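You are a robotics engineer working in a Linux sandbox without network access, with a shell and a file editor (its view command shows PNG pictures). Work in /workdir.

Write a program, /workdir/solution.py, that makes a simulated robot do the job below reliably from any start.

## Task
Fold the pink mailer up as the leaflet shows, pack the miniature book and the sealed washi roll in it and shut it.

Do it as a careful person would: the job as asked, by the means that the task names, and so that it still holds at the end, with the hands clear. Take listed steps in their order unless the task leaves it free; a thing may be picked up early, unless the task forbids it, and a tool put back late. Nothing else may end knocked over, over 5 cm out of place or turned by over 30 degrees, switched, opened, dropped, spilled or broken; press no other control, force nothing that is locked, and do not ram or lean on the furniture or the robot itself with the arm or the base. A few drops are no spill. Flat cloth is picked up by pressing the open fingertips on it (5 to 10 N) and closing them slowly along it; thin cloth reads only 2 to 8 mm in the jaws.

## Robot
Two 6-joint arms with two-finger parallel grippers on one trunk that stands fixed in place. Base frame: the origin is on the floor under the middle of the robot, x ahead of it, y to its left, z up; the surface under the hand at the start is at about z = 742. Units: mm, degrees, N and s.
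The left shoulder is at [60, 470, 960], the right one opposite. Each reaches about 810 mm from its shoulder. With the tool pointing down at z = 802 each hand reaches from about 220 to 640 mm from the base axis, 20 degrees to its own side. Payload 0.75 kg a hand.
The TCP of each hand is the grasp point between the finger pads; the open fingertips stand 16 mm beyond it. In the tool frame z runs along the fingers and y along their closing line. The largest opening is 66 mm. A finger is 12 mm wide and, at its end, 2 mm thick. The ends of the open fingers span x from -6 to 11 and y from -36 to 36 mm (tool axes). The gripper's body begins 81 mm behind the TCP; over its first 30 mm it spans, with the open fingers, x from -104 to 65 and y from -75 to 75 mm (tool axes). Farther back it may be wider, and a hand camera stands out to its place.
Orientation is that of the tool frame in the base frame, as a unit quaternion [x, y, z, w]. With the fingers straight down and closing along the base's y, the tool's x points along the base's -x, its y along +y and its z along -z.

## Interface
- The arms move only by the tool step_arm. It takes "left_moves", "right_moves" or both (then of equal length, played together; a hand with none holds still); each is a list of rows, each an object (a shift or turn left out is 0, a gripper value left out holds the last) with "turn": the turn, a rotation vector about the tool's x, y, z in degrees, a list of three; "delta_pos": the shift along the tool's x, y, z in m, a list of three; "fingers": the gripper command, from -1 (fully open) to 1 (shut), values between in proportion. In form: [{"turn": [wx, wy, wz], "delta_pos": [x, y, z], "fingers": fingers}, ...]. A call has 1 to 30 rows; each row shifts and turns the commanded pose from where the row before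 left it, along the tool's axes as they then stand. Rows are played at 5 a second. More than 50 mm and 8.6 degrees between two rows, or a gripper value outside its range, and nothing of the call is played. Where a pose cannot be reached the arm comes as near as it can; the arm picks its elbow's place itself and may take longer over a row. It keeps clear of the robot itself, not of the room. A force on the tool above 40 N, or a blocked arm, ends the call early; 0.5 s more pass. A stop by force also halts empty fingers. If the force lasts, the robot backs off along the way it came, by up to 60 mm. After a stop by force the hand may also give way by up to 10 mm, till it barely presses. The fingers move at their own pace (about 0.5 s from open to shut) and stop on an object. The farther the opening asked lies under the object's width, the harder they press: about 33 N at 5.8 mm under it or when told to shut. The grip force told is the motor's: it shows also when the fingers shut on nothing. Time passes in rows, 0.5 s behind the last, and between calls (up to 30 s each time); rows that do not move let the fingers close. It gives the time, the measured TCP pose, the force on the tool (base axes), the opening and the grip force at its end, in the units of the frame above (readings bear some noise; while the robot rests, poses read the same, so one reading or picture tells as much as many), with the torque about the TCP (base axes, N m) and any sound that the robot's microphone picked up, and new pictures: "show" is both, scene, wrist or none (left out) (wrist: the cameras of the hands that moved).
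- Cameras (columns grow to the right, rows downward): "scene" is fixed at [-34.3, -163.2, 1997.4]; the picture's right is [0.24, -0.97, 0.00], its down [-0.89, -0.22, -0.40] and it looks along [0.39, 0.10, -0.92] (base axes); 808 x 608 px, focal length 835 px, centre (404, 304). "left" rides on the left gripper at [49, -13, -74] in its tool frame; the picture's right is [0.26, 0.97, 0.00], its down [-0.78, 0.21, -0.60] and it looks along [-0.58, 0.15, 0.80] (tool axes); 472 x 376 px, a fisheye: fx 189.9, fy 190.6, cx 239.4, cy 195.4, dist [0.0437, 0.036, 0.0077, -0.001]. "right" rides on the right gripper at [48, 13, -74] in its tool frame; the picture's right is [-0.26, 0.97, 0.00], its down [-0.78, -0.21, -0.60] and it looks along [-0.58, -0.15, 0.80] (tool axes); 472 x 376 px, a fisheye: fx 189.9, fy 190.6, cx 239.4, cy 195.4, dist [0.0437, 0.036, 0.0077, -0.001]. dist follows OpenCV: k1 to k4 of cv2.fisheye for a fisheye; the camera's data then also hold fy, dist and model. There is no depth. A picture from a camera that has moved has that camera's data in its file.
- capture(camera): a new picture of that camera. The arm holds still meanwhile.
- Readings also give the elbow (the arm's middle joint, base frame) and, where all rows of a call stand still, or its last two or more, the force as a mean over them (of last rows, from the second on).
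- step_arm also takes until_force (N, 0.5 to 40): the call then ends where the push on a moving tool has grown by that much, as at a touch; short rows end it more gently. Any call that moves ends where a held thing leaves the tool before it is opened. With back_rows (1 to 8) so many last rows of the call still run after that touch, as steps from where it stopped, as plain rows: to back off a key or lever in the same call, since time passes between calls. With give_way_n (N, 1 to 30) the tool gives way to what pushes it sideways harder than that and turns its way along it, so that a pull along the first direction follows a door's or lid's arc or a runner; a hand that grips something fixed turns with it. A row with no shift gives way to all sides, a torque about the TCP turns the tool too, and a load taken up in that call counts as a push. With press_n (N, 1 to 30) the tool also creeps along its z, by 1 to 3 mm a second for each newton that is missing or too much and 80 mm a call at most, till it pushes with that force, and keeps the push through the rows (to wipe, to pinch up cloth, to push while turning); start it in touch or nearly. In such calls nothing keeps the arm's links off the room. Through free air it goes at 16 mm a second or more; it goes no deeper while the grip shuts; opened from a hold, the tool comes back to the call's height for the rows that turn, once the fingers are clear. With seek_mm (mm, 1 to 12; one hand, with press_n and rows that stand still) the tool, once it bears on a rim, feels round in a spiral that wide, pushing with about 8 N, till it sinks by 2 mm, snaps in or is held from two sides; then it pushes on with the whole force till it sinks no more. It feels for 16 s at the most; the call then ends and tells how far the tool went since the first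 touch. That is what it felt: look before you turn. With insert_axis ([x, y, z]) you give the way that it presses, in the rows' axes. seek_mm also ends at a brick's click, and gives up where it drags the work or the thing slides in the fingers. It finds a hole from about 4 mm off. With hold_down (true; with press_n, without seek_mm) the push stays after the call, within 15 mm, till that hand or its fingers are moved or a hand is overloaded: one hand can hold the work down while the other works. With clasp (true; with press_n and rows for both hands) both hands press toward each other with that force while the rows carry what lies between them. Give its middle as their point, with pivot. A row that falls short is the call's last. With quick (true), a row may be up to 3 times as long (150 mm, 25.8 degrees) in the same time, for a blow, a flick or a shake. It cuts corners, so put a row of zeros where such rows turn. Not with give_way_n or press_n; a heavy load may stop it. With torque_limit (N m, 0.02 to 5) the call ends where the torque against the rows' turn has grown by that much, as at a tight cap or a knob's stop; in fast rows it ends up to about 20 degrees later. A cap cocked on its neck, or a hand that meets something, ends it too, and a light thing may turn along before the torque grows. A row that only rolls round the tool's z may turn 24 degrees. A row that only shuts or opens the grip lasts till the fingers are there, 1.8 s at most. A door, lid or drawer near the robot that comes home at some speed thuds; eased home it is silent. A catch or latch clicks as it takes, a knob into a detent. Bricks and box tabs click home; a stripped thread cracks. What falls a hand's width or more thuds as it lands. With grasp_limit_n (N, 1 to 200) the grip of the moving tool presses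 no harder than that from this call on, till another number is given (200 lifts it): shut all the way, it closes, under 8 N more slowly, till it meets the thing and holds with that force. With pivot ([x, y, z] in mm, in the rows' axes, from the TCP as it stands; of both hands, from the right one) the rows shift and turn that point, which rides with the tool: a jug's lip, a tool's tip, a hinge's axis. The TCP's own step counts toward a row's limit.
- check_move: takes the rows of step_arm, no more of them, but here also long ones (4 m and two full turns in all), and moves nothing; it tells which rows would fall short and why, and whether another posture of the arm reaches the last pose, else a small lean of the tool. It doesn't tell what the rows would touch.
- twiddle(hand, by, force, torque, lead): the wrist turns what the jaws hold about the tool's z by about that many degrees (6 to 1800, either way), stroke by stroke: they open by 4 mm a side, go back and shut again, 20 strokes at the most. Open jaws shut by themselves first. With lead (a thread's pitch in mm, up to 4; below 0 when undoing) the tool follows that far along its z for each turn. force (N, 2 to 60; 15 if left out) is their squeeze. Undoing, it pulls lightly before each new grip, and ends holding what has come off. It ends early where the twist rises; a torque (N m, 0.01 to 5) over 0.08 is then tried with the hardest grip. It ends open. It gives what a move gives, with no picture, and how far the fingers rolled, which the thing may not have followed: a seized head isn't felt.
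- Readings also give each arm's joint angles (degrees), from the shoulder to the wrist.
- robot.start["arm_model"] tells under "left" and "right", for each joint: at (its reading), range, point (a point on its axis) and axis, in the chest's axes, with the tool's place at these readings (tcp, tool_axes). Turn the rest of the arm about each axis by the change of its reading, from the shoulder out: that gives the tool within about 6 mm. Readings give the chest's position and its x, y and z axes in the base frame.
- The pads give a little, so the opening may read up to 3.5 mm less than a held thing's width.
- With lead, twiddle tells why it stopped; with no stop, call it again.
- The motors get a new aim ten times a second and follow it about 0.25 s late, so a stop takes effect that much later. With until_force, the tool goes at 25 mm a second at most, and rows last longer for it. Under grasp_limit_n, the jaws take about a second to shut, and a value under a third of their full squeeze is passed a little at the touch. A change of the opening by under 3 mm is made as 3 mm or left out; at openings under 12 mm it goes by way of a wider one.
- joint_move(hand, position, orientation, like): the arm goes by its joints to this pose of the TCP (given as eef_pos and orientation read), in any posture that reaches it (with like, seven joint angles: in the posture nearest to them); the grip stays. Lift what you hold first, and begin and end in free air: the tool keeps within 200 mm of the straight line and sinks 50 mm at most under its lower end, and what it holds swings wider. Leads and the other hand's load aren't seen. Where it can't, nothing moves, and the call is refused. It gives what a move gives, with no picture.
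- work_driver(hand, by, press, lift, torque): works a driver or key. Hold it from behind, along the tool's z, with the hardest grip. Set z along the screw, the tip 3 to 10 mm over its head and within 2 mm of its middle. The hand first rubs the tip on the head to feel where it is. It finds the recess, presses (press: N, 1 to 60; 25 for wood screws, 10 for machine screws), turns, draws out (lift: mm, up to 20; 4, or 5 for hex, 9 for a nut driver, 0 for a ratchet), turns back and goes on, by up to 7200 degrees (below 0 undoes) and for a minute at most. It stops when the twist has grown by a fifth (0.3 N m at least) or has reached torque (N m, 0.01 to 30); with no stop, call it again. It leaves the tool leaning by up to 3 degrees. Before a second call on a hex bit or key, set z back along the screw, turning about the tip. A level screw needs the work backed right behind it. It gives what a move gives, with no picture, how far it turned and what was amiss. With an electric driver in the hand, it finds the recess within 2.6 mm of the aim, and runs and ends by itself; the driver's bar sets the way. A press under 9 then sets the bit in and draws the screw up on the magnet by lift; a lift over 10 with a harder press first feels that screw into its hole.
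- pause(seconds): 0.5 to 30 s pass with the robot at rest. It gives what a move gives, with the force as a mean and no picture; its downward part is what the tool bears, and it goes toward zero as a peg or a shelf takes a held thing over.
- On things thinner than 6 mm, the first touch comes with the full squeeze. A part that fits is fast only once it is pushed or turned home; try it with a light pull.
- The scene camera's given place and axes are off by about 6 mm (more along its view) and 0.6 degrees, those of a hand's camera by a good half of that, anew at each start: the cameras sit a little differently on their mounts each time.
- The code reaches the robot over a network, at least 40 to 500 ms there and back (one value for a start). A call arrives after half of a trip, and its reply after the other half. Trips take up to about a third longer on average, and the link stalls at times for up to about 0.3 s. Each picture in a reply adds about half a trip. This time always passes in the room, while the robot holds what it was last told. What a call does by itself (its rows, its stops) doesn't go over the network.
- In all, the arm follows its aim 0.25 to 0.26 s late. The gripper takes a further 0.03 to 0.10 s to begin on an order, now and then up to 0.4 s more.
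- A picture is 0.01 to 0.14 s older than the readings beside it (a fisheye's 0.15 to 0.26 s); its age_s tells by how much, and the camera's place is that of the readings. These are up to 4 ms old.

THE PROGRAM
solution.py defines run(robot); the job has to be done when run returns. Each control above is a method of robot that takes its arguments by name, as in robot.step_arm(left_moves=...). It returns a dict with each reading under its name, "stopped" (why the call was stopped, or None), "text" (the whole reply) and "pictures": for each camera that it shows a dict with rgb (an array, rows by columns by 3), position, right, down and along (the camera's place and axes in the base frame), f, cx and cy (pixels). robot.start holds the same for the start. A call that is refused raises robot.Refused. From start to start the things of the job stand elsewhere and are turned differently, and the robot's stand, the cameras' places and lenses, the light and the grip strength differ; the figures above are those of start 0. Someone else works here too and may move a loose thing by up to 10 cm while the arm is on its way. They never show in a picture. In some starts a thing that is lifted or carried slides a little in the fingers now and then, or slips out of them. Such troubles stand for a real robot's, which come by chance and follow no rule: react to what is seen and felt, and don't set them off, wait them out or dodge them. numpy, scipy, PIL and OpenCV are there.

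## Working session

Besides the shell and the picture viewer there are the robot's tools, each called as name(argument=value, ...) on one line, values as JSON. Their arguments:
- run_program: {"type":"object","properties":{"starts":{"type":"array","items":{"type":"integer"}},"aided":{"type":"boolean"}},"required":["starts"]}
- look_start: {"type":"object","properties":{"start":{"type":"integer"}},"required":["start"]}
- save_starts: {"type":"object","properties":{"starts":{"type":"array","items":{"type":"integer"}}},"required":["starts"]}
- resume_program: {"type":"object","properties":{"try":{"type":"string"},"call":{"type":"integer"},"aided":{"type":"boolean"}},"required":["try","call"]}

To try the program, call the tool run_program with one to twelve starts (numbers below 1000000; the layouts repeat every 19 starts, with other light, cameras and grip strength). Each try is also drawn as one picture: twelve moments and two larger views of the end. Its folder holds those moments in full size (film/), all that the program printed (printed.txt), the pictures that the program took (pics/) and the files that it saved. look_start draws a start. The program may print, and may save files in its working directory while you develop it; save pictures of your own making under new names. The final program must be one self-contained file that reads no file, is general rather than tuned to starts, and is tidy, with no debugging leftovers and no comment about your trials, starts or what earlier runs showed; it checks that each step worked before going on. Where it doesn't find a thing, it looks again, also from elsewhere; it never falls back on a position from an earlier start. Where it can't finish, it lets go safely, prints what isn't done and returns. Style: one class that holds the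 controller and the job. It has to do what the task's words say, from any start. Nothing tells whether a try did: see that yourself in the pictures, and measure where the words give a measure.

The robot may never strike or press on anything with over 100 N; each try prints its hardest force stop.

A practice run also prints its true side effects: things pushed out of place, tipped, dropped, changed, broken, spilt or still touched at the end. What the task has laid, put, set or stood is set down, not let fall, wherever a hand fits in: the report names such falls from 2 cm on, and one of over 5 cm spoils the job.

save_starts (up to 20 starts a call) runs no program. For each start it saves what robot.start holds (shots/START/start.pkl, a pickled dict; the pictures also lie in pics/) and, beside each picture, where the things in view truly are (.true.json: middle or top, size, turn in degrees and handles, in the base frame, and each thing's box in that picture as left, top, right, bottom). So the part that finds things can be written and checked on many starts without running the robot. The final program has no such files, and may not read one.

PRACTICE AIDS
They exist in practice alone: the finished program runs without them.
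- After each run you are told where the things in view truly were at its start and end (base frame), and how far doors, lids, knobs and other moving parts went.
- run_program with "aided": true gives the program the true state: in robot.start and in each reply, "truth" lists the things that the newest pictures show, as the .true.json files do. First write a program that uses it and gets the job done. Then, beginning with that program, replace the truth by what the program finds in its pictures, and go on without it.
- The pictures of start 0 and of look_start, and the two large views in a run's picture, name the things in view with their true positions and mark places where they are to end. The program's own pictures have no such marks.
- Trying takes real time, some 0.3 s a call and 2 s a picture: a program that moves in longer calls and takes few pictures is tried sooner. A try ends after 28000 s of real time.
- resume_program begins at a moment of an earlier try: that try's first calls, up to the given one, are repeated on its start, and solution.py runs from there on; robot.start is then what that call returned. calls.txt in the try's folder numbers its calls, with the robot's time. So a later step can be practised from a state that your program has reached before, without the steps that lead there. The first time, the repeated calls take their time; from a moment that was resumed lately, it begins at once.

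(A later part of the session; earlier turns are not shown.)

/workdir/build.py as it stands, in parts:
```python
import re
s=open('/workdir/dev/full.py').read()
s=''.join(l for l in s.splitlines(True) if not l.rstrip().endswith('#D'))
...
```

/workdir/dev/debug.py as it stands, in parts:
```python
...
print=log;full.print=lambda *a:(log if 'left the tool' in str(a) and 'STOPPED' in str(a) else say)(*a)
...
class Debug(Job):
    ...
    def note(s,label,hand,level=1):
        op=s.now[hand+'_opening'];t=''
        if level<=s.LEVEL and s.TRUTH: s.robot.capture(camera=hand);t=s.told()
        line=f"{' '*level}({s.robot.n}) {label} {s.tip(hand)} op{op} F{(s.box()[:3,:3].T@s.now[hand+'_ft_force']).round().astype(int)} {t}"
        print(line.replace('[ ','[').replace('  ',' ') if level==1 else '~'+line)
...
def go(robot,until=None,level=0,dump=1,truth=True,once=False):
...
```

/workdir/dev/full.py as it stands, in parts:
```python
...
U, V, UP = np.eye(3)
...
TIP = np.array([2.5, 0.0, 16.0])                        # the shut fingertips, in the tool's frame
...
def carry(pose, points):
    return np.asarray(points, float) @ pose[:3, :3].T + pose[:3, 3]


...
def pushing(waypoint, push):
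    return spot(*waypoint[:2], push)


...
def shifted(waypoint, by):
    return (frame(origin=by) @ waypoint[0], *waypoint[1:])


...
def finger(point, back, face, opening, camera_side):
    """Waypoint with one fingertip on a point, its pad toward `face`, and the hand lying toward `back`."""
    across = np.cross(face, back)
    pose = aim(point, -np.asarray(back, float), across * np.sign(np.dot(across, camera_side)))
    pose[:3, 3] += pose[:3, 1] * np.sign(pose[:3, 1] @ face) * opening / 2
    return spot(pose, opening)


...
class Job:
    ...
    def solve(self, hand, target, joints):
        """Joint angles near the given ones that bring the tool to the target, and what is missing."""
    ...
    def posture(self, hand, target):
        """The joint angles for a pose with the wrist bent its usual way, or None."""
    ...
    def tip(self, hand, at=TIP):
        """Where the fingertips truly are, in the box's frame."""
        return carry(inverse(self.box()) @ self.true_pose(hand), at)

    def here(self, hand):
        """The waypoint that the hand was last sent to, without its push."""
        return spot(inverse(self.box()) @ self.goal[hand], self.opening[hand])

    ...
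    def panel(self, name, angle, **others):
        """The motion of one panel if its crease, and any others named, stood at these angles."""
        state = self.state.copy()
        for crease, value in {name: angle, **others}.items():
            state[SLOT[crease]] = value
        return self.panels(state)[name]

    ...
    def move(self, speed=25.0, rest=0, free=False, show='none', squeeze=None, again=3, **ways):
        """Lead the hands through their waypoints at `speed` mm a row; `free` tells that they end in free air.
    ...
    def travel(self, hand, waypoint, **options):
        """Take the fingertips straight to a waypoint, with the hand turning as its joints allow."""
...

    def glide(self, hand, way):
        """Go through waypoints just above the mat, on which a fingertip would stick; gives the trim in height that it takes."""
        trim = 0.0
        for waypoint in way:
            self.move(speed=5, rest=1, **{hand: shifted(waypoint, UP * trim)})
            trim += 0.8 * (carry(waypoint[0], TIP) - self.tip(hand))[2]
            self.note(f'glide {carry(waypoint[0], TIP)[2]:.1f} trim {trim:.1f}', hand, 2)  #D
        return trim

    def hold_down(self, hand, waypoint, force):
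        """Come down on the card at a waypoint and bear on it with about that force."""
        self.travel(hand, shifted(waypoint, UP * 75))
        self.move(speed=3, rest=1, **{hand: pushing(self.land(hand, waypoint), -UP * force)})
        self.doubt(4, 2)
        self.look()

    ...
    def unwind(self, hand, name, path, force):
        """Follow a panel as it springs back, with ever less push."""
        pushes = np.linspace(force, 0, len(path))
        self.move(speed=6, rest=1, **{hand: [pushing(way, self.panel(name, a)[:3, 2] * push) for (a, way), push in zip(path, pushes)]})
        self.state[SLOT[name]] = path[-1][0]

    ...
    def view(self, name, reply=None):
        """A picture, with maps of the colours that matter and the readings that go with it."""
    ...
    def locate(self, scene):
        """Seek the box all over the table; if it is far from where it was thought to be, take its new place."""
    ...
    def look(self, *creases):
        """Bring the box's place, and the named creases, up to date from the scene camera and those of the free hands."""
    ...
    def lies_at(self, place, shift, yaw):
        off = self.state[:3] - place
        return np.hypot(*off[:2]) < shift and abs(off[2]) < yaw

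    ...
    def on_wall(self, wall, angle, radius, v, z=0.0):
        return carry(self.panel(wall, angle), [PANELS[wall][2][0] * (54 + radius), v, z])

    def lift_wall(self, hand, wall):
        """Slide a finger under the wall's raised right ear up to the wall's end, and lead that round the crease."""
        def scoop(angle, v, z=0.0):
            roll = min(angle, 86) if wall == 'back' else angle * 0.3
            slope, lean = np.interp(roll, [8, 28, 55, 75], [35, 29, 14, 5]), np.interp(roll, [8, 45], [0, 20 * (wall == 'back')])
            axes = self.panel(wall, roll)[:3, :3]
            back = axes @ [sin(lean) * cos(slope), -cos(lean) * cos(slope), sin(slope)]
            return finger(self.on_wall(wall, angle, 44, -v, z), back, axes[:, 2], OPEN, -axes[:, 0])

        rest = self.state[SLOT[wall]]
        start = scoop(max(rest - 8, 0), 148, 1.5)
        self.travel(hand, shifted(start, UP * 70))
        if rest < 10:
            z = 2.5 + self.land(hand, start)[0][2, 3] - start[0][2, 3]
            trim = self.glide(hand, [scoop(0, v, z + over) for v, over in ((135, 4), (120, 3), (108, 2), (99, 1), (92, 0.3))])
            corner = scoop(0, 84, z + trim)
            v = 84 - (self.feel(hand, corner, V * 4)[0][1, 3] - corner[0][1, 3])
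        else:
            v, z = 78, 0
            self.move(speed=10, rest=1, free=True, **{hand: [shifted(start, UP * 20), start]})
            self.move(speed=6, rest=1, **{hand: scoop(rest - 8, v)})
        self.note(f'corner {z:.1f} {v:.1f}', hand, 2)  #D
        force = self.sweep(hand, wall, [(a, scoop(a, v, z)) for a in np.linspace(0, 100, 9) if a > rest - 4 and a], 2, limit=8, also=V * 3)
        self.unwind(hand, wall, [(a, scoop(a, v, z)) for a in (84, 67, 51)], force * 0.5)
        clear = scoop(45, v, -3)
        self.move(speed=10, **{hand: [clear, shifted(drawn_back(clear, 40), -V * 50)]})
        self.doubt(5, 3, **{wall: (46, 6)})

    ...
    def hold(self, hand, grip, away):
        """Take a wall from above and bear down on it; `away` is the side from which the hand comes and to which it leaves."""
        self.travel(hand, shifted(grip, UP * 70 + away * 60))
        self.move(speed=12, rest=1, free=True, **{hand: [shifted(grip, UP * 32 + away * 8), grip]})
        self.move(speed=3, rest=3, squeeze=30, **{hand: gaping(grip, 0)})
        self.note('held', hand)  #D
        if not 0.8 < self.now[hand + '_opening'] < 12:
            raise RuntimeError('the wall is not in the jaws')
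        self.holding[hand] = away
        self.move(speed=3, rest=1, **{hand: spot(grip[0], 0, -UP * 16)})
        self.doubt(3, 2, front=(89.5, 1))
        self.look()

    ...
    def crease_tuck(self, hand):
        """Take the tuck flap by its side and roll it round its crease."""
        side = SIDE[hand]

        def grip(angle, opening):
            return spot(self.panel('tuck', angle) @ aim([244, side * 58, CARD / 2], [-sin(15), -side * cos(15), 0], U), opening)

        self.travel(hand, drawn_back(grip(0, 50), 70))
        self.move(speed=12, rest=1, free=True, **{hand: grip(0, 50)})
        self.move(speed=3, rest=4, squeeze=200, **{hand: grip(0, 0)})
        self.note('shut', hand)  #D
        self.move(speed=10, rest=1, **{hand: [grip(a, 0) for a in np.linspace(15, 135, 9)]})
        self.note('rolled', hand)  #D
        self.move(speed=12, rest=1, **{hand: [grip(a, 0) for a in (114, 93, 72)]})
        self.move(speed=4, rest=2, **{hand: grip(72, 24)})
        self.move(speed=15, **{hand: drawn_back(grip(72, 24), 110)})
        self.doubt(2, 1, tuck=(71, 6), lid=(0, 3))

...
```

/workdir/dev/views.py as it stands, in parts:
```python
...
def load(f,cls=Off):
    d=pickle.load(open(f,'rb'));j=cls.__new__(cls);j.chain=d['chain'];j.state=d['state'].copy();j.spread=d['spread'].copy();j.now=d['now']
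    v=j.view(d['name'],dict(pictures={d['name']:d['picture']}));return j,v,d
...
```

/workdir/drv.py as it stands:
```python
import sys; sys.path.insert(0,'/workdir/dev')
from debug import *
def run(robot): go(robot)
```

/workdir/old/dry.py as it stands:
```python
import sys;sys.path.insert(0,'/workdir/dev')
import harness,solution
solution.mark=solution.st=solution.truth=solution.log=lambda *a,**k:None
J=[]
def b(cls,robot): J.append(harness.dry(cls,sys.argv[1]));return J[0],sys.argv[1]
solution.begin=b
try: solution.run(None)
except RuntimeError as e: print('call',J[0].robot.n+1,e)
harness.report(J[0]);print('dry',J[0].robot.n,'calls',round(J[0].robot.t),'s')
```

```bash
cd /workdir && export OMP_NUM_THREADS=1 && cat > tmp/t.py <<'E'
import sys;sys.path.insert(0,'/workdir/dev')
from views import *
import builtins;print=builtins.print
j,v,d=load('runs/069_start0/view156s.pkl')
def scoop(wall,angle, v, z=0.0):
    self=j
    roll = min(angle, 86) if wall == 'back' else angle * 0.3
    slope, lean = np.interp(roll, [8, 28, 55, 75], [35, 29, 14, 5]), np.interp(roll, [8, 45], [0, 20 * (wall == 'back')])
    axes = self.panel(wall, roll)[:3, :3]
    back = axes @ [sin(lean) * cos(slope), -cos(lean) * cos(slope), sin(slope)]
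    return finger(self.on_wall(wall, angle, 44, -v, z), back, axes[:, 2], OPEN, -axes[:, 0])
np.set_printoptions(precision=2)
for wall in ('back','front'):
    q=j.posture('right',j.box()@scoop(wall,0,148)[0]);print(wall,q)
    for v in (148,125,100,85):
        f=lambda v,z:j.solve('right',j.box()@scoop(wall,0,v,z)[0],q)[0]
        print(v,'inward 10',f(v-10,0)-f(v,0),'down 10',f(v,0)-f(v,10))
E
python3 tmp/t.py
```

```text
back [ 10.95  41.54 105.71  78.04  55.07 -49.77]
148 inward 10 [ 1.37  0.22 -0.55  0.82 -0.67  0.58] down 10 [-0.    1.57 -0.39  0.8  -0.25 -1.4 ]
125 inward 10 [ 1.34  0.28 -0.69  0.71 -0.66  0.67] down 10 [-0.    1.55 -0.39  0.84 -0.21 -1.42]
100 inward 10 [ 1.29  0.35 -0.86  0.58 -0.66  0.78] down 10 [ 0.    1.53 -0.39  0.88 -0.18 -1.43]
85 inward 10 [ 1.26  0.39 -0.94  0.49 -0.66  0.83] down 10 [-0.    1.52 -0.39  0.9  -0.16 -1.44]
front [ 21.56  29.4  147.07 110.    53.73 -85.95]
148 inward 10 [ 2.39  0.07 -0.78  1.94 -0.41  0.75] down 10 [-0.    2.69 -0.56  1.5   0.7  -2.51]
125 inward 10 [ 2.18  0.12 -0.96  1.66 -0.55  0.84] down 10 [ 0.    2.6  -0.54  1.46  0.82 -2.38]
100 inward 10 [ 1.95  0.19 -1.12  1.38 -0.69  0.89] down 10 [-0.    2.48 -0.52  1.42  0.91 -2.25]
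85 inward 10 [ 1.82  0.23 -1.22  1.21 -0.76  0.9 ] down 10 [-0.    2.41 -0.51  1.4   0.94 -2.17]
```

```bash
cd /workdir && python3 - <<'E'
p='/workdir/dev/full.py';s=open(p).read()
old=s[s.index("    def glide(self"):s.index("    def hold_down(self")]
new='''    def glide(self, hand, way):
        """Sink through waypoints just above the mat, on which a fingertip would stick; gives the trim in height that it takes.

        The hand never turns back upward, as the joints' friction would then throw it off.
        """
        height, trim = np.inf, 0.0
        for waypoint in way:
            level = carry(waypoint[0], TIP)[2]
            height = min(height, level + trim)
            self.move(speed=5, rest=1, **{hand: shifted(waypoint, UP * (height - level))})
            trim = height - self.tip(hand)[2]
            self.note(f'glide {level:.1f} trim {trim:.1f}', hand, 2)  #D
        return trim

'''
s=s.replace(old,new)
s=s.replace('''            trim = self.glide(hand, [scoop(0, v, z + over) for v, over in ((135, 4), (120, 3), (108, 2), (99, 1), (92, 0.3))])
''','''            self.move(speed=5, rest=1, **{hand: scoop(0, 150, z + 11)})
            trim = self.glide(hand, [scoop(0, v, z + (v - 88) / 8) for v in (144, 128, 114, 102, 93)])
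''')
open(p,'w').write(s)
E
cat > solution.py <<'E'
import sys; sys.path.insert(0,'/workdir/dev')
from debug import *
class T(Debug):
    def sweep(s,hand,name,path,*a,**k):
        if name=='back' and not getattr(s,'cut',0): s.cut=1;path=path[:4];s.unwind=lambda h,n,p,f:(Debug.unwind(s,h,n,[(10,s.here(h))],0),delattr(s,'unwind'))
        return Debug.sweep(s,hand,name,path,*a,**k)
def run(robot): go(robot,until='crease')
E
```

```text
(no output)
```

resume_program(try="runs/067_start0", call=94, aided=true)

```text
start 0: the program ran to its end; ended at 330 s after 93 calls; force stops 0; side effects: none; picture: runs/070_start0/film.png
truly, at the start (base frame, mm): pink mailer middle [341.0, 9.0, 743.0], turned -105.0 degrees; miniature book middle [458.0, -277.0, 751.0], turned -5.0 degrees; pink mailer inside top [345.0, 8.0, 745.0], turned -105.0 degrees; sealed washi roll middle [524.0, 143.0, 750.0], turned -107.0 degrees; pink mailer left front ear middle [289.0, 135.0, 743.0], turned to -0.0 degrees (shut 90.0, open 0.0); pink mailer left outer wall middle [371.0, 123.0, 743.0], turned to -0.0 degrees (shut 90.0, open 0.0); pink mailer left wall top middle [379.0, 155.0, 743.0], turned to 0.0 degrees (shut 90.0, open 0.0); pink mailer left inner wall middle [387.0, 186.0, 743.0], turned to 0.0 degrees (shut 90.0, open 0.0); pink mailer right inner wall middle [294.0, -168.0, 743.0], turned to 0.0 degrees (shut 90.0, open 0.0); pink mailer right wall top middle [303.0, -137.0, 743.0], turned to 0.0 degrees (shut 90.0, open 0.0); pink mailer right back ear middle [393.0, -117.0, 743.0], turned to 0.0 degrees (shut 90.0, open 0.0); folded blue t-shirt middle [369.0, 320.0, 773.0], turned -89.0 degrees; pink mailer front wall middle [260.0,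 30.0, 743.0], turned to 0.0 degrees (shut 90.0, open 0.0); pink mailer right outer wall middle [311.0, -105.0, 743.0], turned to -0.0 degrees (shut 90.0, open 0.0); pink mailer left back ear middle [448.0, 93.0, 743.0], turned to 0.0 degrees (shut 90.0, open 0.0); pink mailer right lid wing middle [476.0, -128.0, 743.0], turned to 0.0 degrees (shut 90.0, open 0.0)
truly, at the end (base frame, mm): pink mailer middle [367.0, -87.0, 743.0], turned -88.0 degrees; miniature book middle [268.0, -431.0, 751.0], turned -90.0 degrees; pink mailer inside top [371.0, -87.0, 745.0], turned -88.0 degrees; sealed washi roll middle [524.0, 143.0, 750.0], turned -107.0 degrees; pink mailer right front ear middle [302.0, -197.0, 769.0], turned to 18.9 degrees (shut 90.0, open 0.0); pink mailer right inner wall middle [373.0, -269.0, 752.0], turned to 16.3 degrees (shut 90.0, open 0.0); pink mailer right wall top middle [372.0, -238.0, 744.0], turned to 0.3 degrees (shut 90.0, open 0.0); pink mailer right outer wall middle [371.0, -205.0, 744.0], turned to 0.0 degrees (shut 90.0, open 0.0); pink mailer left inner wall middle [361.0, 95.0, 750.0], turned to 11.7 degrees (shut 90.0, open 0.0); pink mailer left wall top middle [362.0, 64.0, 744.0], turned to 0.1 degrees (shut 90.0, open 0.0); pink mailer front wall middle [293.0, -90.0, 764.0], turned to 45.3 degrees (shut 90.0, open 0.0); pink mailer right back ear middle [440.0, -192.0, 768.0], turned to 18.7 degrees (shut 90.0, open 0.0); pink mailer left outer wall middle [363.0, 31.0, 744.0], turned to 0.3 degrees (shut 90.0, open 0.0); pink mailer left front ear middle [290.0, 19.0, 764.0], turned to 0.4 degrees (shut 90.0, open 0.0); pink mailer left back ear middle [438.0, 24.0, 763.0], turned to 0.6 degrees (shut 90.0, open 0.0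); folded blue t-shirt middle [369.0, 320.0, 773.0], turned -89.0 degrees
truly, parts that move: pink mailer left front ear turns from 90 (shut) to 0 (open) degrees: -0 at the start, -0 to 0.5 on the way, 0.4 at the end; pink mailer left outer wall turns from 90 (shut) to 0 (open) degrees: -0 at the start, -0 to 0.4 on the way, 0.3 at the end; pink mailer left wall top turns from 90 (shut) to 0 (open) degrees: 0 at the start, 0 to 0.1 on the way, 0.1 at the end; pink mailer left inner wall turns from 90 (shut) to 0 (open) degrees: 0 at the start, 0 to 11.7 on the way, 11.7 at the end; pink mailer right inner wall turns from 90 (shut) to 0 (open) degrees: 0 at the start, 0 to 16.3 on the way, 16.3 at the end; pink mailer right wall top turns from 90 (shut) to 0 (open) degrees: 0 at the start, 0 to 0.3 on the way, 0.3 at the end; pink mailer right back ear turns from 90 (shut) to 0 (open) degrees: 0 at the start, 0 to 42.2 on the way, 18.7 at the end; pink mailer front wall turns from 90 (shut) to 0 (open) degrees: 0 at the start, 0 to 92.1 on the way, 45.3 at the end
crease 186; END front=45 Li=12 Rfe=19 Rbe=19 Ri=16 @367,-87 y2
```

```bash
cd /workdir && grep -E "glide|corner|fold (b|f)|STOP" runs/070_start0/log.txt | cut -c1-130
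```

```text
~  (132) glide 34.6 trim -0.3 [  98.3 -125.1   35. ] op65.9 F[-4 -1  3] 
~  (133) glide 32.6 trim 0.5 [  98.5 -110.6   31.8] op65.9 F[-3 -2  2] 
~  (134) glide 30.9 trim 1.4 [ 99.2 -97.2  30. ] op65.9 F[-3 -2  2] 
~  (135) glide 29.4 trim 1.5 [ 99.3 -86.   29.3] op65.9 F[-5 -1  3] 
~  (136) glide 28.3 trim 0.8 [ 99.4 -76.4  28.9] op65.9 F[-5 -2  2] 
~  (137) corner 0.6 86.7 [ 99.6 -67.7  27.1] op65.9 F[-6 -7  3] 
 (149) fold back:45/43 n220,91 e2,2,-0 back=43 @361,-87 y-1 
~  (164) glide 35.2 trim 1.9 [ -97.9 -125.5   33.3] op65.9 F[-2 -2  3] 
~  (165) glide 33.2 trim 2.3 [ -98.5 -110.1   32.8] op65.9 F[-2 -1  2] 
~  (166) glide 31.5 trim 1.2 [-98.  -96.4  32.5] op65.9 F[-2 -2  2] 
~  (167) glide 30.0 trim 1.6 [-97.8 -84.9  29.6] op65.9 F[-2 -2  3] 
~  (168) glide 28.8 trim 1.4 [-98.4 -76.3  29. ] op65.9 F[-2 -3  2] 
~  (169) corner 1.2 85.9 [-98.3 -67.   27.7] op65.9 F[-3 -6  3] 
 (181) fold front:46/45 n172,123 e2,1,0 front=45 @367,-87 y2 
```

```bash
cd /workdir && python3 - <<'E'
p='/workdir/dev/full.py';s=open(p).read()
s=s.replace('''        self.note('shut', hand)  #D
        self.move(speed=10, rest=1, **{hand: [grip(a, 0) for a in np.linspace(15, 135, 9)]})''','''        self.note('shut', hand)  #D
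        if self.now[hand + '_opening'] < 0.8:
            raise RuntimeError('the flap is not in the jaws')
        self.move(speed=10, rest=1, **{hand: [grip(a, 0) for a in np.linspace(15, 135, 9)]})''')
s=s.replace('''        self.travel(hand, shifted(waypoint, UP * 75))
        self.move(speed=3, rest=1, **{hand: pushing(self.land''','''        self.hover(hand, shifted(waypoint, UP * 75))
        self.move(speed=3, rest=1, **{hand: pushing(self.land''')
s=s.replace('''    def hold_down(self, hand''','''    def hover(self, hand, waypoint):
        """Travel to a waypoint above the box, and follow the box if it has been moved meanwhile."""
        for _ in range(3):
            place = self.state[:3].copy()
            self.travel(hand, waypoint)
            self.locate(self.view('scene'))
            if self.lies_at(place, 3, 1):
                return
            self.look()

    def hold_down(self, hand''')
s=s.replace("self.travel(hand, shifted(grip, UP * 70 + away * 60))","self.hover(hand, shifted(grip, UP * 70 + away * 60))")
open(p,'w').write(s)
E
cp drv.py solution.py; export OMP_NUM_THREADS=1; python3 dry.py 8 2>&1 | tail -5
```

```text
lever l x min (184, 8) n 1
seat_wall hands min (10, 8) n 1
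calls 449 time 878
```

run_program(starts=[7,8,9,10,11,12], aided=true)

```text
start 7: the program ran to its end; ended at 1135 s after 669 calls; force stops 0; side effects: none; picture: runs/071_start7/film.png
truly, at the start (base frame, mm): pink mailer middle [378.0, 73.0, 743.0], turned -107.0 degrees; miniature book middle [508.0, -198.0, 751.0], turned 30.0 degrees; pink mailer inside top [382.0, 71.0, 745.0], turned -107.0 degrees; sealed washi roll middle [584.0, 242.0, 750.0], turned -70.0 degrees; pink mailer right front ear middle [267.0, -6.0, 743.0], turned to -0.0 degrees (shut 90.0, open 0.0); pink mailer right wall top middle [333.0, -71.0, 743.0], turned to 0.0 degrees (shut 90.0, open 0.0); pink mailer right outer wall middle [343.0, -40.0, 743.0], turned to -0.0 degrees (shut 90.0, open 0.0); pink mailer right inner wall middle [323.0, -102.0, 743.0], turned to 0.0 degrees (shut 90.0, open 0.0); pink mailer right back ear middle [424.0, -56.0, 743.0], turned to 0.0 degrees (shut 90.0, open 0.0); pink mailer front wall middle [299.0, 97.0, 743.0], turned to 0.0 degrees (shut 90.0, open 0.0); pink mailer back wall middle [458.0, 48.0, 743.0], turned to -0.0 degrees (shut 90.0, open 0.0); pink mailer right lid wing middle [507.0, -71.0, 743.0], turned to 0.0 degrees (shut 90.0, open 0.0); pink mailer left front ear middle [332.0, 201.0, 743.0], turned to -0.0 degrees (shut 90.0, open 0.0); pink mailer lid middle [536.0, 23.0, 743.0], turned to -0.0 degrees (shut 90.0, open 0.0); pink mailer left outer wall middle [414.0, 185.0, 743.0], turned to -0.0 degrees (shut 90.0, open 0.0); pink mailer left back ear middle [489.0, 152.0, 743.0], turned to 0.0 degrees (shut 90.0, open 0.0)
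truly, at the end (base frame, mm): pink mailer left wall top middle [367.0, 75.0, 803.0], turned to 81.0 degrees (shut 90.0, open 0.0); pink mailer left outer wall middle [367.0, 79.0, 773.0], turned to 89.6 degrees (shut 90.0, open 0.0); pink mailer left inner wall middle [367.0, 72.0, 775.0], turned to 98.2 degrees (shut 90.0, open 0.0); pink mailer left lid wing middle [368.0, 68.0, 779.0], turned to 89.0 degrees (shut 90.0, open 0.0); folded blue t-shirt middle [419.0, 420.0, 773.0], turned -89.0 degrees; folded blue t-shirt middle [429.0, 424.0, 752.0], turned -91.0 degrees; pink mailer right wall top middle [366.0, -95.0, 803.0], turned to 81.8 degrees (shut 90.0, open 0.0); pink mailer lid middle [367.0, -10.0, 800.0], turned to 91.5 degrees (shut 90.0, open 0.0); pink mailer right outer wall middle [366.0, -98.0, 773.0], turned to 89.6 degrees (shut 90.0, open 0.0); pink mailer right front ear middle [335.0, -95.0, 772.0], turned to 89.5 degrees (shut 90.0, open 0.0); pink mailer front wall middle [312.0, -10.0, 773.0], turned to 89.4 degrees (shut 90.0, open 0.0); pink mailer tuck flap middle [315.0, -10.0, 772.0], turned to 88.1 degrees (shut 90.0, open 0.0); pink mailer right inner wall middle [366.0, -91.0, 774.0], turned to 97.4 degrees (shut 90.0, open 0.0); pink mailer back wall middle [420.0, -10.0, 773.0], turned to 91.0 degrees (shut 90.0, open 0.0); purple album page middle [524.0, -505.0, 756.0], turned -90.0 degrees; blue album page middle [612.0, -505.0, 756.0], turned -90.0 degrees
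truly, parts that move: pink mailer right front ear turns from 90 (shut) to 0 (open) degrees: -0 at the start, -31.1 to 172 on the way, 89.5 at the end; pink mailer right wall top turns from 90 (shut) to 0 (open) degrees: 0 at the start, -5 to 99 on the way, 81.8 at the end; pink mailer right outer wall turns from 90 (shut) to 0 (open) degrees: -0 at the start, -5.8 to 90.6 on the way, 89.6 at the end; pink mailer right inner wall turns from 90 (shut) to 0 (open) degrees: 0 at the start, 0 to 107 on the way, 97.4 at the end; pink mailer right back ear turns from 90 (shut) to 0 (open) degrees: 0 at the start, -32.4 to 172 on the way, 89.5 at the end; pink mailer front wall turns from 90 (shut) to 0 (open) degrees: 0 at the start, -0.2 to 150.7 on the way, 89.4 at the end; pink mailer back wall turns from 90 (shut) to 0 (open) degrees: -0 at the start, -0.1 to 150.4 on the way, 91 at the end; pink mailer right lid wing turns from 90 (shut) to 0 (open) degrees: 0 at the start, -7.5 to 166 on the way, 89 at the end
aside 10; bend 34; lift 92; crease 186; rears 263; lears 301; lwall 342; rwall 399; roll 489; book 523; rflaps 557; lflaps 597; close 628; END front=89 back=91 lid=92 tuck=88 Lw=89 Lo=90 Lt=81 Li=98 Rfe=90 Ro=90 Rt=82 Ri=97

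start 8: the program ran to its end; ended at 102 s after 50 calls; force stops 0; side effects: none; picture: runs/071_start8/film.png
truly, at the start (base frame, mm): pink mailer middle [314.0, 68.0, 743.0], turned -108.0 degrees; miniature book middle [513.0, -156.0, 751.0], turned -145.0 degrees; pink mailer inside top [318.0, 67.0, 745.0], turned -108.0 degrees; sealed washi roll middle [479.0, 252.0, 750.0], turned -115.0 degrees; spacer strip middle [612.0, -650.0, 755.0], turned -90.0 degrees; purple album page middle [474.0, -505.0, 756.0], turned -90.0 degrees; blue album page middle [562.0, -505.0, 756.0], turned -90.0 degrees; pink mailer left inner wall middle [369.0, 242.0, 743.0], turned to 0.0 degrees (shut 90.0, open 0.0); pink mailer left wall top middle [359.0, 212.0, 743.0], turned to 0.0 degrees (shut 90.0, open 0.0); pink mailer left outer wall middle [350.0, 180.0, 743.0], turned to -0.0 degrees (shut 90.0, open 0.0); pink mailer left front ear middle [268.0, 196.0, 743.0], turned to -0.0 degrees (shut 90.0, open 0.0); folded blue t-shirt middle [369.0, 420.0, 773.0], turned -89.0 degrees; pink mailer left back ear middle [425.0, 147.0, 743.0], turned to 0.0 degrees (shut 90.0, open 0.0); folded blue t-shirt middle [379.0, 425.0, 752.0], turned -91.0 degrees; yellow album page middle [650.0, -505.0, 756.0], turned -90.0 degrees; pink mailer front wall middle [235.0, 93.0, 743.0], turned to 0.0 degrees (shut 90.0, open 0.0)
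truly, at the end (base frame, mm): pink mailer middle [314.0, 68.0, 743.0], turned -108.0 degrees; miniature book middle [513.0, -156.0, 751.0], turned -145.0 degrees; pink mailer inside top [318.0, 67.0, 745.0], turned -108.0 degrees; sealed washi roll middle [479.0, 252.0, 750.0], turned -115.0 degrees; pink mailer left inner wall middle [369.0, 242.0, 743.0], turned to 0.0 degrees (shut 90.0, open 0.0); pink mailer right inner wall middle [259.0, -107.0, 743.0], turned to 0.0 degrees (shut 90.0, open 0.0); folded blue t-shirt middle [369.0, 420.0, 773.0], turned -89.0 degrees; pink mailer left wall top middle [359.0, 212.0, 743.0], turned to 0.0 degrees (shut 90.0, open 0.0); pink mailer right wall top middle [268.0, -76.0, 743.0], turned to 0.0 degrees (shut 90.0, open 0.0); pink mailer right front ear middle [203.0, -11.0, 743.0], turned to -0.0 degrees (shut 90.0, open 0.0); folded blue t-shirt middle [379.0, 425.0, 752.0], turned -91.0 degrees; pink mailer right outer wall middle [278.0, -45.0, 743.0], turned to -0.0 degrees (shut 90.0, open 0.0); pink mailer left outer wall middle [350.0, 180.0, 743.0], turned to -0.0 degrees (shut 90.0, open 0.0); pink mailer left front ear middle [268.0, 196.0, 743.0], turned to -0.0 degrees (shut 90.0, open 0.0); pink mailer left back ear middle [425.0, 147.0, 743.0], turned to 0.0 degrees (shut 90.0, open 0.0); pink mailer right back ear middle [359.0, -60.0, 743.0], turned to 0.0 degrees (shut 90.0, open 0.0)
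truly, parts that move: pink mailer left inner wall turns from 90 (shut) to 0 (open) degrees: 0 at the start, 0 to 0 on the way, 0 at the end; pink mailer left wall top turns from 90 (shut) to 0 (open) degrees: 0 at the start, 0 to 0 on the way, 0 at the end; pink mailer left outer wall turns from 90 (shut) to 0 (open) degrees: -0 at the start, -0 to -0 on the way, -0 at the end; pink mailer left front ear turns from 90 (shut) to 0 (open) degrees: -0 at the start, -0 to -0 on the way, -0 at the end; pink mailer left back ear turns from 90 (shut) to 0 (open) degrees: 0 at the start, 0 to 0 on the way, 0 at the end; pink mailer front wall turns from 90 (shut) to 0 (open) degrees: 0 at the start, 0 to 0 on the way, 0 at the end; pink mailer right inner wall turns from 90 (shut) to 0 (open) degrees: 0 at the start, 0 to 0 on the way, 0 at the end; pink mailer right back ear turns from 90 (shut) to 0 (open) degrees: 0 at the start, 0 to 0 on the way, 0 at the end
Trouble: row 1 steps farther than a row can; nothing moved.
Trouble: row 6 steps farther than a row can; nothing moved.
   STOPPED row 9 (row 9: joint 4 at its end (1 is at the shoulder); short by 14.0 mm and 3.0 degrees)
Trouble: row 1 steps farther than a row can; nothing moved.
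   STOPPED row 9 (row 9: joint 4 at its end (1 is at the shoulder); short by 13.0 mm and 3.0 degrees)
GAVE UP at cal
END  @314,68 y-18

start 9: the program ran to its end; ended at 1234 s after 638 calls; force stops 0; side effects: none; picture: runs/071_start9/film.png
truly, at the start (base frame, mm): pink mailer middle [368.0, 77.0, 743.0], turned -102.0 degrees; miniature book middle [433.0, -163.0, 751.0], turned -29.0 degrees; pink mailer inside top [372.0, 76.0, 745.0], turned -102.0 degrees; sealed washi roll middle [521.0, 274.0, 750.0], turned -79.0 degrees; pink mailer right wall top middle [338.0, -71.0, 743.0], turned to 0.0 degrees (shut 90.0, open 0.0); pink mailer right inner wall middle [331.0, -102.0, 743.0], turned to 0.0 degrees (shut 90.0, open 0.0); pink mailer right outer wall middle [345.0, -38.0, 743.0], turned to -0.0 degrees (shut 90.0, open 0.0); pink mailer right back ear middle [427.0, -46.0, 743.0], turned to 0.0 degrees (shut 90.0, open 0.0); pink mailer right front ear middle [266.0, -13.0, 743.0], turned to -0.0 degrees (shut 90.0, open 0.0); folded blue t-shirt middle [369.0, 470.0, 773.0], turned -89.0 degrees; pink mailer right lid wing middle [511.0, -53.0, 743.0], turned to 0.0 degrees (shut 90.0, open 0.0); yellow napkin middle [612.0, 434.0, 766.0], its own corners [[637.0, 530.0, 768.0], [604.0, 429.0, 742.0], [666.0, 334.0, 742.0], [678.0, 500.0, 742.0]], 29% lying open; pink mailer left inner wall middle [405.0, 257.0, 743.0], turned to 0.0 degrees (shut 90.0, open 0.0); folded blue t-shirt middle [379.0, 475.0, 752.0], turned -91.0 degrees; pink mailer back wall middle [450.0, 60.0, 743.0], turned to -0.0 degrees (shut 90.0, open 0.0); pink mailer front wall middle [287.0, 94.0, 743.0], turned to 0.0 degrees (shut 90.0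, open 0.0)
truly, at the end (base frame, mm): pink mailer left wall top middle [376.0, 85.0, 803.0], turned to 82.7 degrees (shut 90.0, open 0.0); pink mailer left outer wall middle [376.0, 88.0, 773.0], turned to 89.6 degrees (shut 90.0, open 0.0); pink mailer left inner wall middle [376.0, 81.0, 774.0], turned to 96.5 degrees (shut 90.0, open 0.0); pink mailer left lid wing middle [377.0, 77.0, 779.0], turned to 89.0 degrees (shut 90.0, open 0.0); purple album page middle [474.0, -455.0, 756.0], turned -90.0 degrees; folded blue t-shirt middle [369.0, 470.0, 773.0], turned -89.0 degrees; pink mailer lid middle [377.0, 0.0, 800.0], turned to 91.5 degrees (shut 90.0, open 0.0); pink mailer right wall top middle [378.0, -86.0, 803.0], turned to 80.7 degrees (shut 90.0, open 0.0); pink mailer right outer wall middle [378.0, -89.0, 773.0], turned to 89.6 degrees (shut 90.0, open 0.0); pink mailer front wall middle [323.0, -1.0, 773.0], turned to 89.3 degrees (shut 90.0, open 0.0); pink mailer tuck flap middle [326.0, -1.0, 772.0], turned to 88.1 degrees (shut 90.0, open 0.0); pink mailer right front ear middle [347.0, -86.0, 772.0], turned to 89.5 degrees (shut 90.0, open 0.0); pink mailer right inner wall middle [378.0, -82.0, 775.0], turned to 98.5 degrees (shut 90.0, open 0.0); folded blue t-shirt middle [379.0, 475.0, 752.0], turned -91.0 degrees; pink mailer back wall middle [430.0, 0.0, 773.0], turned to 91.0 degrees (shut 90.0, open 0.0); blue album page middle [562.0, -455.0, 756.0], turned -90.0 degrees
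truly, parts that move: pink mailer right wall top turns from 90 (shut) to 0 (open) degrees: 0 at the start, -1.1 to 99 on the way, 80.7 at the end; pink mailer right inner wall turns from 90 (shut) to 0 (open) degrees: 0 at the start, 0 to 107.2 on the way, 98.5 at the end; pink mailer right outer wall turns from 90 (shut) to 0 (open) degrees: -0 at the start, -6.4 to 90.6 on the way, 89.6 at the end; pink mailer right back ear turns from 90 (shut) to 0 (open) degrees: 0 at the start, -34.3 to 172 on the way, 89.5 at the end; pink mailer right front ear turns from 90 (shut) to 0 (open) degrees: -0 at the start, -31.5 to 172 on the way, 89.5 at the end; pink mailer right lid wing turns from 90 (shut) to 0 (open) degrees: 0 at the start, -8.4 to 165.7 on the way, 89 at the end; pink mailer left inner wall turns from 90 (shut) to 0 (open) degrees: 0 at the start, -0.1 to 109.6 on the way, 96.5 at the end; pink mailer back wall turns from 90 (shut) to 0 (open) degrees: -0 at the start, -0 to 150.9 on the way, 91 at the end
aside 10; bend 34; lift 92; crease 186; rears 259; lears 297; lwall 343; rwall 402; roll 476; book 510; rflaps 544; lflaps 584; close 615; END front=89 back=91 lid=92 tuck=88 Lw=89 Lo=90 Lt=83 Li=96 Rfe=90 Ro=90 Rt=81 Ri=98

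start 10: the program ran to its end; ended at 1144 s after 641 calls; force stops 0; side effects: none; picture: runs/071_start10/film.png
truly, at the start (base frame, mm): pink mailer middle [316.0, 61.0, 743.0], turned -92.0 degrees; miniature book middle [476.0, -193.0, 751.0], turned 166.0 degrees; pink mailer inside top [320.0, 61.0, 745.0], turned -92.0 degrees; sealed washi roll middle [553.0, 236.0, 750.0], turned -68.0 degrees; pink mailer left inner wall middle [322.0, 244.0, 743.0], turned to 0.0 degrees (shut 90.0, open 0.0); pink mailer left wall top middle [321.0, 212.0, 743.0], turned to 0.0 degrees (shut 90.0, open 0.0); pink mailer left back ear middle [402.0, 167.0, 743.0], turned to 0.0 degrees (shut 90.0, open 0.0); pink mailer left outer wall middle [320.0, 179.0, 743.0], turned to -0.0 degrees (shut 90.0, open 0.0); folded blue t-shirt middle [369.0, 420.0, 773.0], turned -89.0 degrees; pink mailer left lid wing middle [485.0, 154.0, 743.0], turned to 0.0 degrees (shut 90.0, open 0.0); pink mailer left front ear middle [238.0, 172.0, 743.0], turned to -0.0 degrees (shut 90.0, open 0.0); folded blue t-shirt middle [379.0, 424.0, 752.0], turned -91.0 degrees; pink mailer right wall top middle [311.0, -90.0, 743.0], turned to 0.0 degrees (shut 90.0, open 0.0); pink mailer right inner wall middle [310.0, -122.0, 743.0], turned to 0.0 degrees (shut 90.0, open 0.0); pink mailer right outer wall middle [312.0, -57.0, 743.0], turned to -0.0 degrees (shut 90.0, open 0.0); pink mailer right back ear middle [395.0, -50.0, 743.0], turned to 0.0 degrees (shut 90.0, open 0.0)
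truly, at the end (base frame, mm): pink mailer left wall top middle [370.0, 86.0, 803.0], turned to 82.1 degrees (shut 90.0, open 0.0); pink mailer left outer wall middle [370.0, 90.0, 773.0], turned to 89.6 degrees (shut 90.0, open 0.0); pink mailer left inner wall middle [370.0, 82.0, 774.0], turned to 97.2 degrees (shut 90.0, open 0.0); pink mailer left lid wing middle [371.0, 78.0, 779.0], turned to 89.9 degrees (shut 90.0, open 0.0); folded blue t-shirt middle [369.0, 420.0, 773.0], turned -89.0 degrees; folded blue t-shirt middle [379.0, 424.0, 752.0], turned -91.0 degrees; pink mailer lid middle [369.0, 1.0, 800.0], turned to 91.5 degrees (shut 90.0, open 0.0); purple album page middle [474.0, -505.0, 756.0], turned -90.0 degrees; pink mailer right wall top middle [367.0, -84.0, 803.0], turned to 80.0 degrees (shut 90.0, open 0.0); pink mailer front wall middle [314.0, 2.0, 773.0], turned to 89.4 degrees (shut 90.0, open 0.0); pink mailer tuck flap middle [317.0, 2.0, 772.0], turned to 88.1 degrees (shut 90.0, open 0.0); pink mailer right outer wall middle [367.0, -87.0, 773.0], turned to 89.6 degrees (shut 90.0, open 0.0); pink mailer right front ear middle [336.0, -84.0, 772.0], turned to 89.5 degrees (shut 90.0, open 0.0); pink mailer right inner wall middle [367.0, -80.0, 775.0], turned to 99.2 degrees (shut 90.0, open 0.0); pink mailer back wall middle [422.0, 0.0, 773.0], turned to 91.0 degrees (shut 90.0, open 0.0); blue album page middle [562.0, -505.0, 756.0], turned -90.0 degrees
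truly, parts that move: pink mailer left inner wall turns from 90 (shut) to 0 (open) degrees: 0 at the start, 0 to 109.9 on the way, 97.2 at the end; pink mailer left wall top turns from 90 (shut) to 0 (open) degrees: 0 at the start, -0.6 to 95.6 on the way, 82.1 at the end; pink mailer left back ear turns from 90 (shut) to 0 (open) degrees: 0 at the start, -27.1 to 172 on the way, 89.5 at the end; pink mailer left outer wall turns from 90 (shut) to 0 (open) degrees: -0 at the start, -0.2 to 91.1 on the way, 89.6 at the end; pink mailer left lid wing turns from 90 (shut) to 0 (open) degrees: 0 at the start, 0 to 165.9 on the way, 89.9 at the end; pink mailer left front ear turns from 90 (shut) to 0 (open) degrees: -0 at the start, -31.7 to 172 on the way, 89.5 at the end; pink mailer right wall top turns from 90 (shut) to 0 (open) degrees: 0 at the start, -1.3 to 92.8 on the way, 80 at the end; pink mailer right inner wall turns from 90 (shut) to 0 (open) degrees: 0 at the start, 0 to 110.6 on the way, 99.2 at the end
aside 10; bend 34; lift 92; crease 186; rears 263; lears 301; lwall 347; rwall 404; roll 478; book 512; rflaps 546; lflaps 586; close 617; END front=89 back=91 lid=92 tuck=88 Lw=90 Lo=90 Lt=82 Li=97 Rfe=90 Ro=90 Rt=80 Ri=99

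start 11: the program ran to its end; ended at 1228 s after 657 calls; force stops 0; side effects: none; picture: runs/071_start11/film.png
truly, at the start (base frame, mm): pink mailer middle [360.0, -45.0, 743.0], turned -109.0 degrees; miniature book middle [476.0, -302.0, 751.0], turned 159.0 degrees; pink mailer inside top [364.0, -46.0, 745.0], turned -109.0 degrees; sealed washi roll middle [563.0, 112.0, 750.0], turned -103.0 degrees; pink mailer right inner wall middle [302.0, -218.0, 743.0], turned to 0.0 degrees (shut 90.0, open 0.0); pink mailer right wall top middle [312.0, -188.0, 743.0], turned to 0.0 degrees (shut 90.0, open 0.0); pink mailer right outer wall middle [323.0, -156.0, 743.0], turned to -0.0 degrees (shut 90.0, open 0.0); pink mailer right back ear middle [403.0, -174.0, 743.0], turned to 0.0 degrees (shut 90.0, open 0.0); pink mailer left front ear middle [317.0, 85.0, 743.0], turned to -0.0 degrees (shut 90.0, open 0.0); pink mailer left outer wall middle [398.0, 67.0, 743.0], turned to -0.0 degrees (shut 90.0, open 0.0); pink mailer left wall top middle [409.0, 98.0, 743.0], turned to 0.0 degrees (shut 90.0, open 0.0); pink mailer left inner wall middle [419.0, 129.0, 743.0], turned to 0.0 degrees (shut 90.0, open 0.0); pink mailer right front ear middle [248.0, -121.0, 743.0], turned to -0.0 degrees (shut 90.0, open 0.0); pink mailer right lid wing middle [486.0, -191.0, 743.0], turned to 0.0 degrees (shut 90.0, open 0.0); pink mailer front wall middle [282.0, -18.0, 743.0], turned to 0.0 degrees (shut 90.0, open 0.0); pink mailer left back ear middle [473.0, 32.0, 743.0], turned to 0.0 degrees (shut 90.0, open 0.0)
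truly, at the end (base frame, mm): folded blue t-shirt middle [419.0, 270.0, 773.0], turned -89.0 degrees; folded blue t-shirt middle [429.0, 275.0, 752.0], turned -91.0 degrees; pink mailer left wall top middle [383.0, 77.0, 803.0], turned to 83.2 degrees (shut 90.0, open 0.0); pink mailer left outer wall middle [383.0, 80.0, 773.0], turned to 89.6 degrees (shut 90.0, open 0.0); pink mailer left inner wall middle [383.0, 73.0, 774.0], turned to 96.0 degrees (shut 90.0, open 0.0); pink mailer left lid wing middle [384.0, 68.0, 779.0], turned to 90.8 degrees (shut 90.0, open 0.0); pink mailer lid middle [380.0, -9.0, 800.0], turned to 91.5 degrees (shut 90.0, open 0.0); pink mailer right wall top middle [376.0, -94.0, 803.0], turned to 80.3 degrees (shut 90.0, open 0.0); pink mailer front wall middle [325.0, -6.0, 773.0], turned to 89.3 degrees (shut 90.0, open 0.0); pink mailer tuck flap middle [328.0, -6.0, 772.0], turned to 88.1 degrees (shut 90.0, open 0.0); pink mailer right outer wall middle [376.0, -97.0, 773.0], turned to 89.6 degrees (shut 90.0, open 0.0); pink mailer right front ear middle [345.0, -92.0, 772.0], turned to 89.5 degrees (shut 90.0, open 0.0); pink mailer right inner wall middle [376.0, -90.0, 775.0], turned to 98.9 degrees (shut 90.0, open 0.0); pink mailer right lid wing middle [377.0, -86.0, 779.0], turned to 89.2 degrees (shut 90.0, open 0.0); pink mailer back wall middle [433.0, -11.0, 773.0], turned to 91.0 degrees (shut 90.0, open 0.0); yellow napkin middle [662.0, 234.0, 766.0], its own corners [[687.0, 330.0, 768.0], [654.0, 229.0, 742.0], [716.0, 134.0, 742.0], [728.0, 300.0, 742.0]], 29% lying open
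truly, parts that move: pink mailer right inner wall turns from 90 (shut) to 0 (open) degrees: 0 at the start, 0 to 109.3 on the way, 98.9 at the end; pink mailer right wall top turns from 90 (shut) to 0 (open) degrees: 0 at the start, -1.7 to 93.9 on the way, 80.3 at the end; pink mailer right outer wall turns from 90 (shut) to 0 (open) degrees: -0 at the start, -6.6 to 90.5 on the way, 89.6 at the end; pink mailer right back ear turns from 90 (shut) to 0 (open) degrees: 0 at the start, -29.9 to 172 on the way, 89.5 at the end; pink mailer left front ear turns from 90 (shut) to 0 (open) degrees: -0 at the start, -40.3 to 172 on the way, 89.5 at the end; pink mailer left outer wall turns from 90 (shut) to 0 (open) degrees: -0 at the start, -0.8 to 91 on the way, 89.6 at the end; pink mailer left wall top turns from 90 (shut) to 0 (open) degrees: 0 at the start, -0.1 to 97.8 on the way, 83.2 at the end; pink mailer left inner wall turns from 90 (shut) to 0 (open) degrees: 0 at the start, -0.2 to 109.5 on the way, 96 at the end
aside 10; bend 34; lift 92; crease 186; rears 281; lears 319; lwall 365; rwall 423; roll 497; book 531; rflaps 565; lflaps 605; close 636; END front=89 back=91 lid=92 tuck=88 Lw=91 Lo=90 Lt=83 Li=96 Rfe=90 Rw=89 Ro=90 Rt=80 Ri=99

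start 12: the program ran to its end; ended at 104 s after 50 calls; force stops 0; side effects: none; picture: runs/071_start12/film.png
truly, at the start (base frame, mm): pink mailer middle [324.0, -107.0, 743.0], turned -77.0 degrees; miniature book middle [442.0, -346.0, 751.0], turned 25.0 degrees; pink mailer inside top [328.0, -106.0, 745.0], turned -77.0 degrees; sealed washi roll middle [535.0, 88.0, 750.0], turned -61.0 degrees; pink mailer right inner wall middle [364.0, -285.0, 743.0], turned to 0.0 degrees (shut 90.0, open 0.0); pink mailer right wall top middle [357.0, -254.0, 743.0], turned to 0.0 degrees (shut 90.0, open 0.0); pink mailer right outer wall middle [350.0, -222.0, 743.0], turned to -0.0 degrees (shut 90.0, open 0.0); pink mailer right back ear middle [428.0, -194.0, 743.0], turned to 0.0 degrees (shut 90.0, open 0.0); pink mailer right front ear middle [268.0, -231.0, 743.0], turned to -0.0 degrees (shut 90.0, open 0.0); pink mailer right lid wing middle [508.0, -166.0, 743.0], turned to 0.0 degrees (shut 90.0, open 0.0); pink mailer back wall middle [405.0, -88.0, 743.0], turned to -0.0 degrees (shut 90.0, open 0.0); blue t-shirt middle [667.0, -386.0, 774.0], its own corners (two of the hem, then the upper outer ends) [[588.0, -390.0, 743.0], [660.0, -382.0, 743.0], [716.0, -484.0, 743.0], [612.0, -309.0, 743.0]], the middle of its top edge [751.0, -408.0, 747.0], 20% lying open; pink mailer lid middle [485.0, -70.0, 743.0], turned to -0.0 degrees (shut 90.0, open 0.0); pink mailer front wall middle [243.0, -125.0, 743.0], turned to 0.0 degrees (shut 90.0, open 0.0); pink mailer tuck flap middle [561.0, -53.0, 743.0], turned to -0.0 degrees (shut 90.0, open 0.0); folded blue t-shirt middle [369.0, 270.0, 773.0], turned -89.0 degrees
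truly, at the end (base frame, mm): pink mailer middle [324.0, -107.0, 743.0], turned -77.0 degrees; miniature book middle [442.0, -346.0, 751.0], turned 25.0 degrees; pink mailer inside top [328.0, -106.0, 745.0], turned -77.0 degrees; sealed washi roll middle [535.0, 88.0, 750.0], turned -61.0 degrees; pink mailer right front ear middle [268.0, -231.0, 743.0], turned to -0.0 degrees (shut 90.0, open 0.0); pink mailer front wall middle [243.0, -125.0, 743.0], turned to 0.0 degrees (shut 90.0, open 0.0); pink mailer right outer wall middle [350.0, -222.0, 743.0], turned to -0.0 degrees (shut 90.0, open 0.0); pink mailer right wall top middle [357.0, -254.0, 743.0], turned to 0.0 degrees (shut 90.0, open 0.0); pink mailer left inner wall middle [283.0, 72.0, 743.0], turned to 0.0 degrees (shut 90.0, open 0.0); pink mailer right inner wall middle [364.0, -285.0, 743.0], turned to 0.0 degrees (shut 90.0, open 0.0); folded blue t-shirt middle [369.0, 270.0, 773.0], turned -89.0 degrees; pink mailer left wall top middle [291.0, 41.0, 743.0], turned to 0.0 degrees (shut 90.0, open 0.0); pink mailer left back ear middle [380.0, 18.0, 743.0], turned to 0.0 degrees (shut 90.0, open 0.0); folded blue t-shirt middle [379.0, 274.0, 752.0], turned -91.0 degrees; pink mailer left outer wall middle [298.0, 9.0, 743.0], turned to -0.0 degrees (shut 90.0, open 0.0); pink mailer left lid wing middle [464.0, 26.0, 743.0], turned to 0.0 degrees (shut 90.0, open 0.0)
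truly, parts that move: pink mailer right inner wall turns from 90 (shut) to 0 (open) degrees: 0 at the start, 0 to 0 on the way, 0 at the end; pink mailer right wall top turns from 90 (shut) to 0 (open) degrees: 0 at the start, 0 to 0 on the way, 0 at the end; pink mailer right outer wall turns from 90 (shut) to 0 (open) degrees: -0 at the start, -0 to -0 on the way, -0 at the end; pink mailer right back ear turns from 90 (shut) to 0 (open) degrees: 0 at the start, 0 to 0 on the way, 0 at the end; pink mailer right front ear turns from 90 (shut) to 0 (open) degrees: -0 at the start, -0 to -0 on the way, -0 at the end; pink mailer right lid wing turns from 90 (shut) to 0 (open) degrees: 0 at the start, 0 to 0 on the way, 0 at the end; pink mailer back wall turns from 90 (shut) to 0 (open) degrees: -0 at the start, -0 to -0 on the way, -0 at the end; pink mailer lid turns from 90 (shut) to 0 (open) degrees: -0 at the start, -0 to -0 on the way, -0 at the end
Trouble: row 1 steps farther than a row can; nothing moved.
Trouble: row 6 steps farther than a row can; nothing moved.
   STOPPED row 8 (row 8: the arm would meet the robot's body; short by 14.0 mm and 3.0 degrees)
Trouble: row 6 steps farther than a row can; nothing moved.
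   STOPPED row 9 (row 9: the arm would meet the robot's body; short by 20.0 mm and 4.0 degrees)
GAVE UP at cal
END  @324,-107 y13
```

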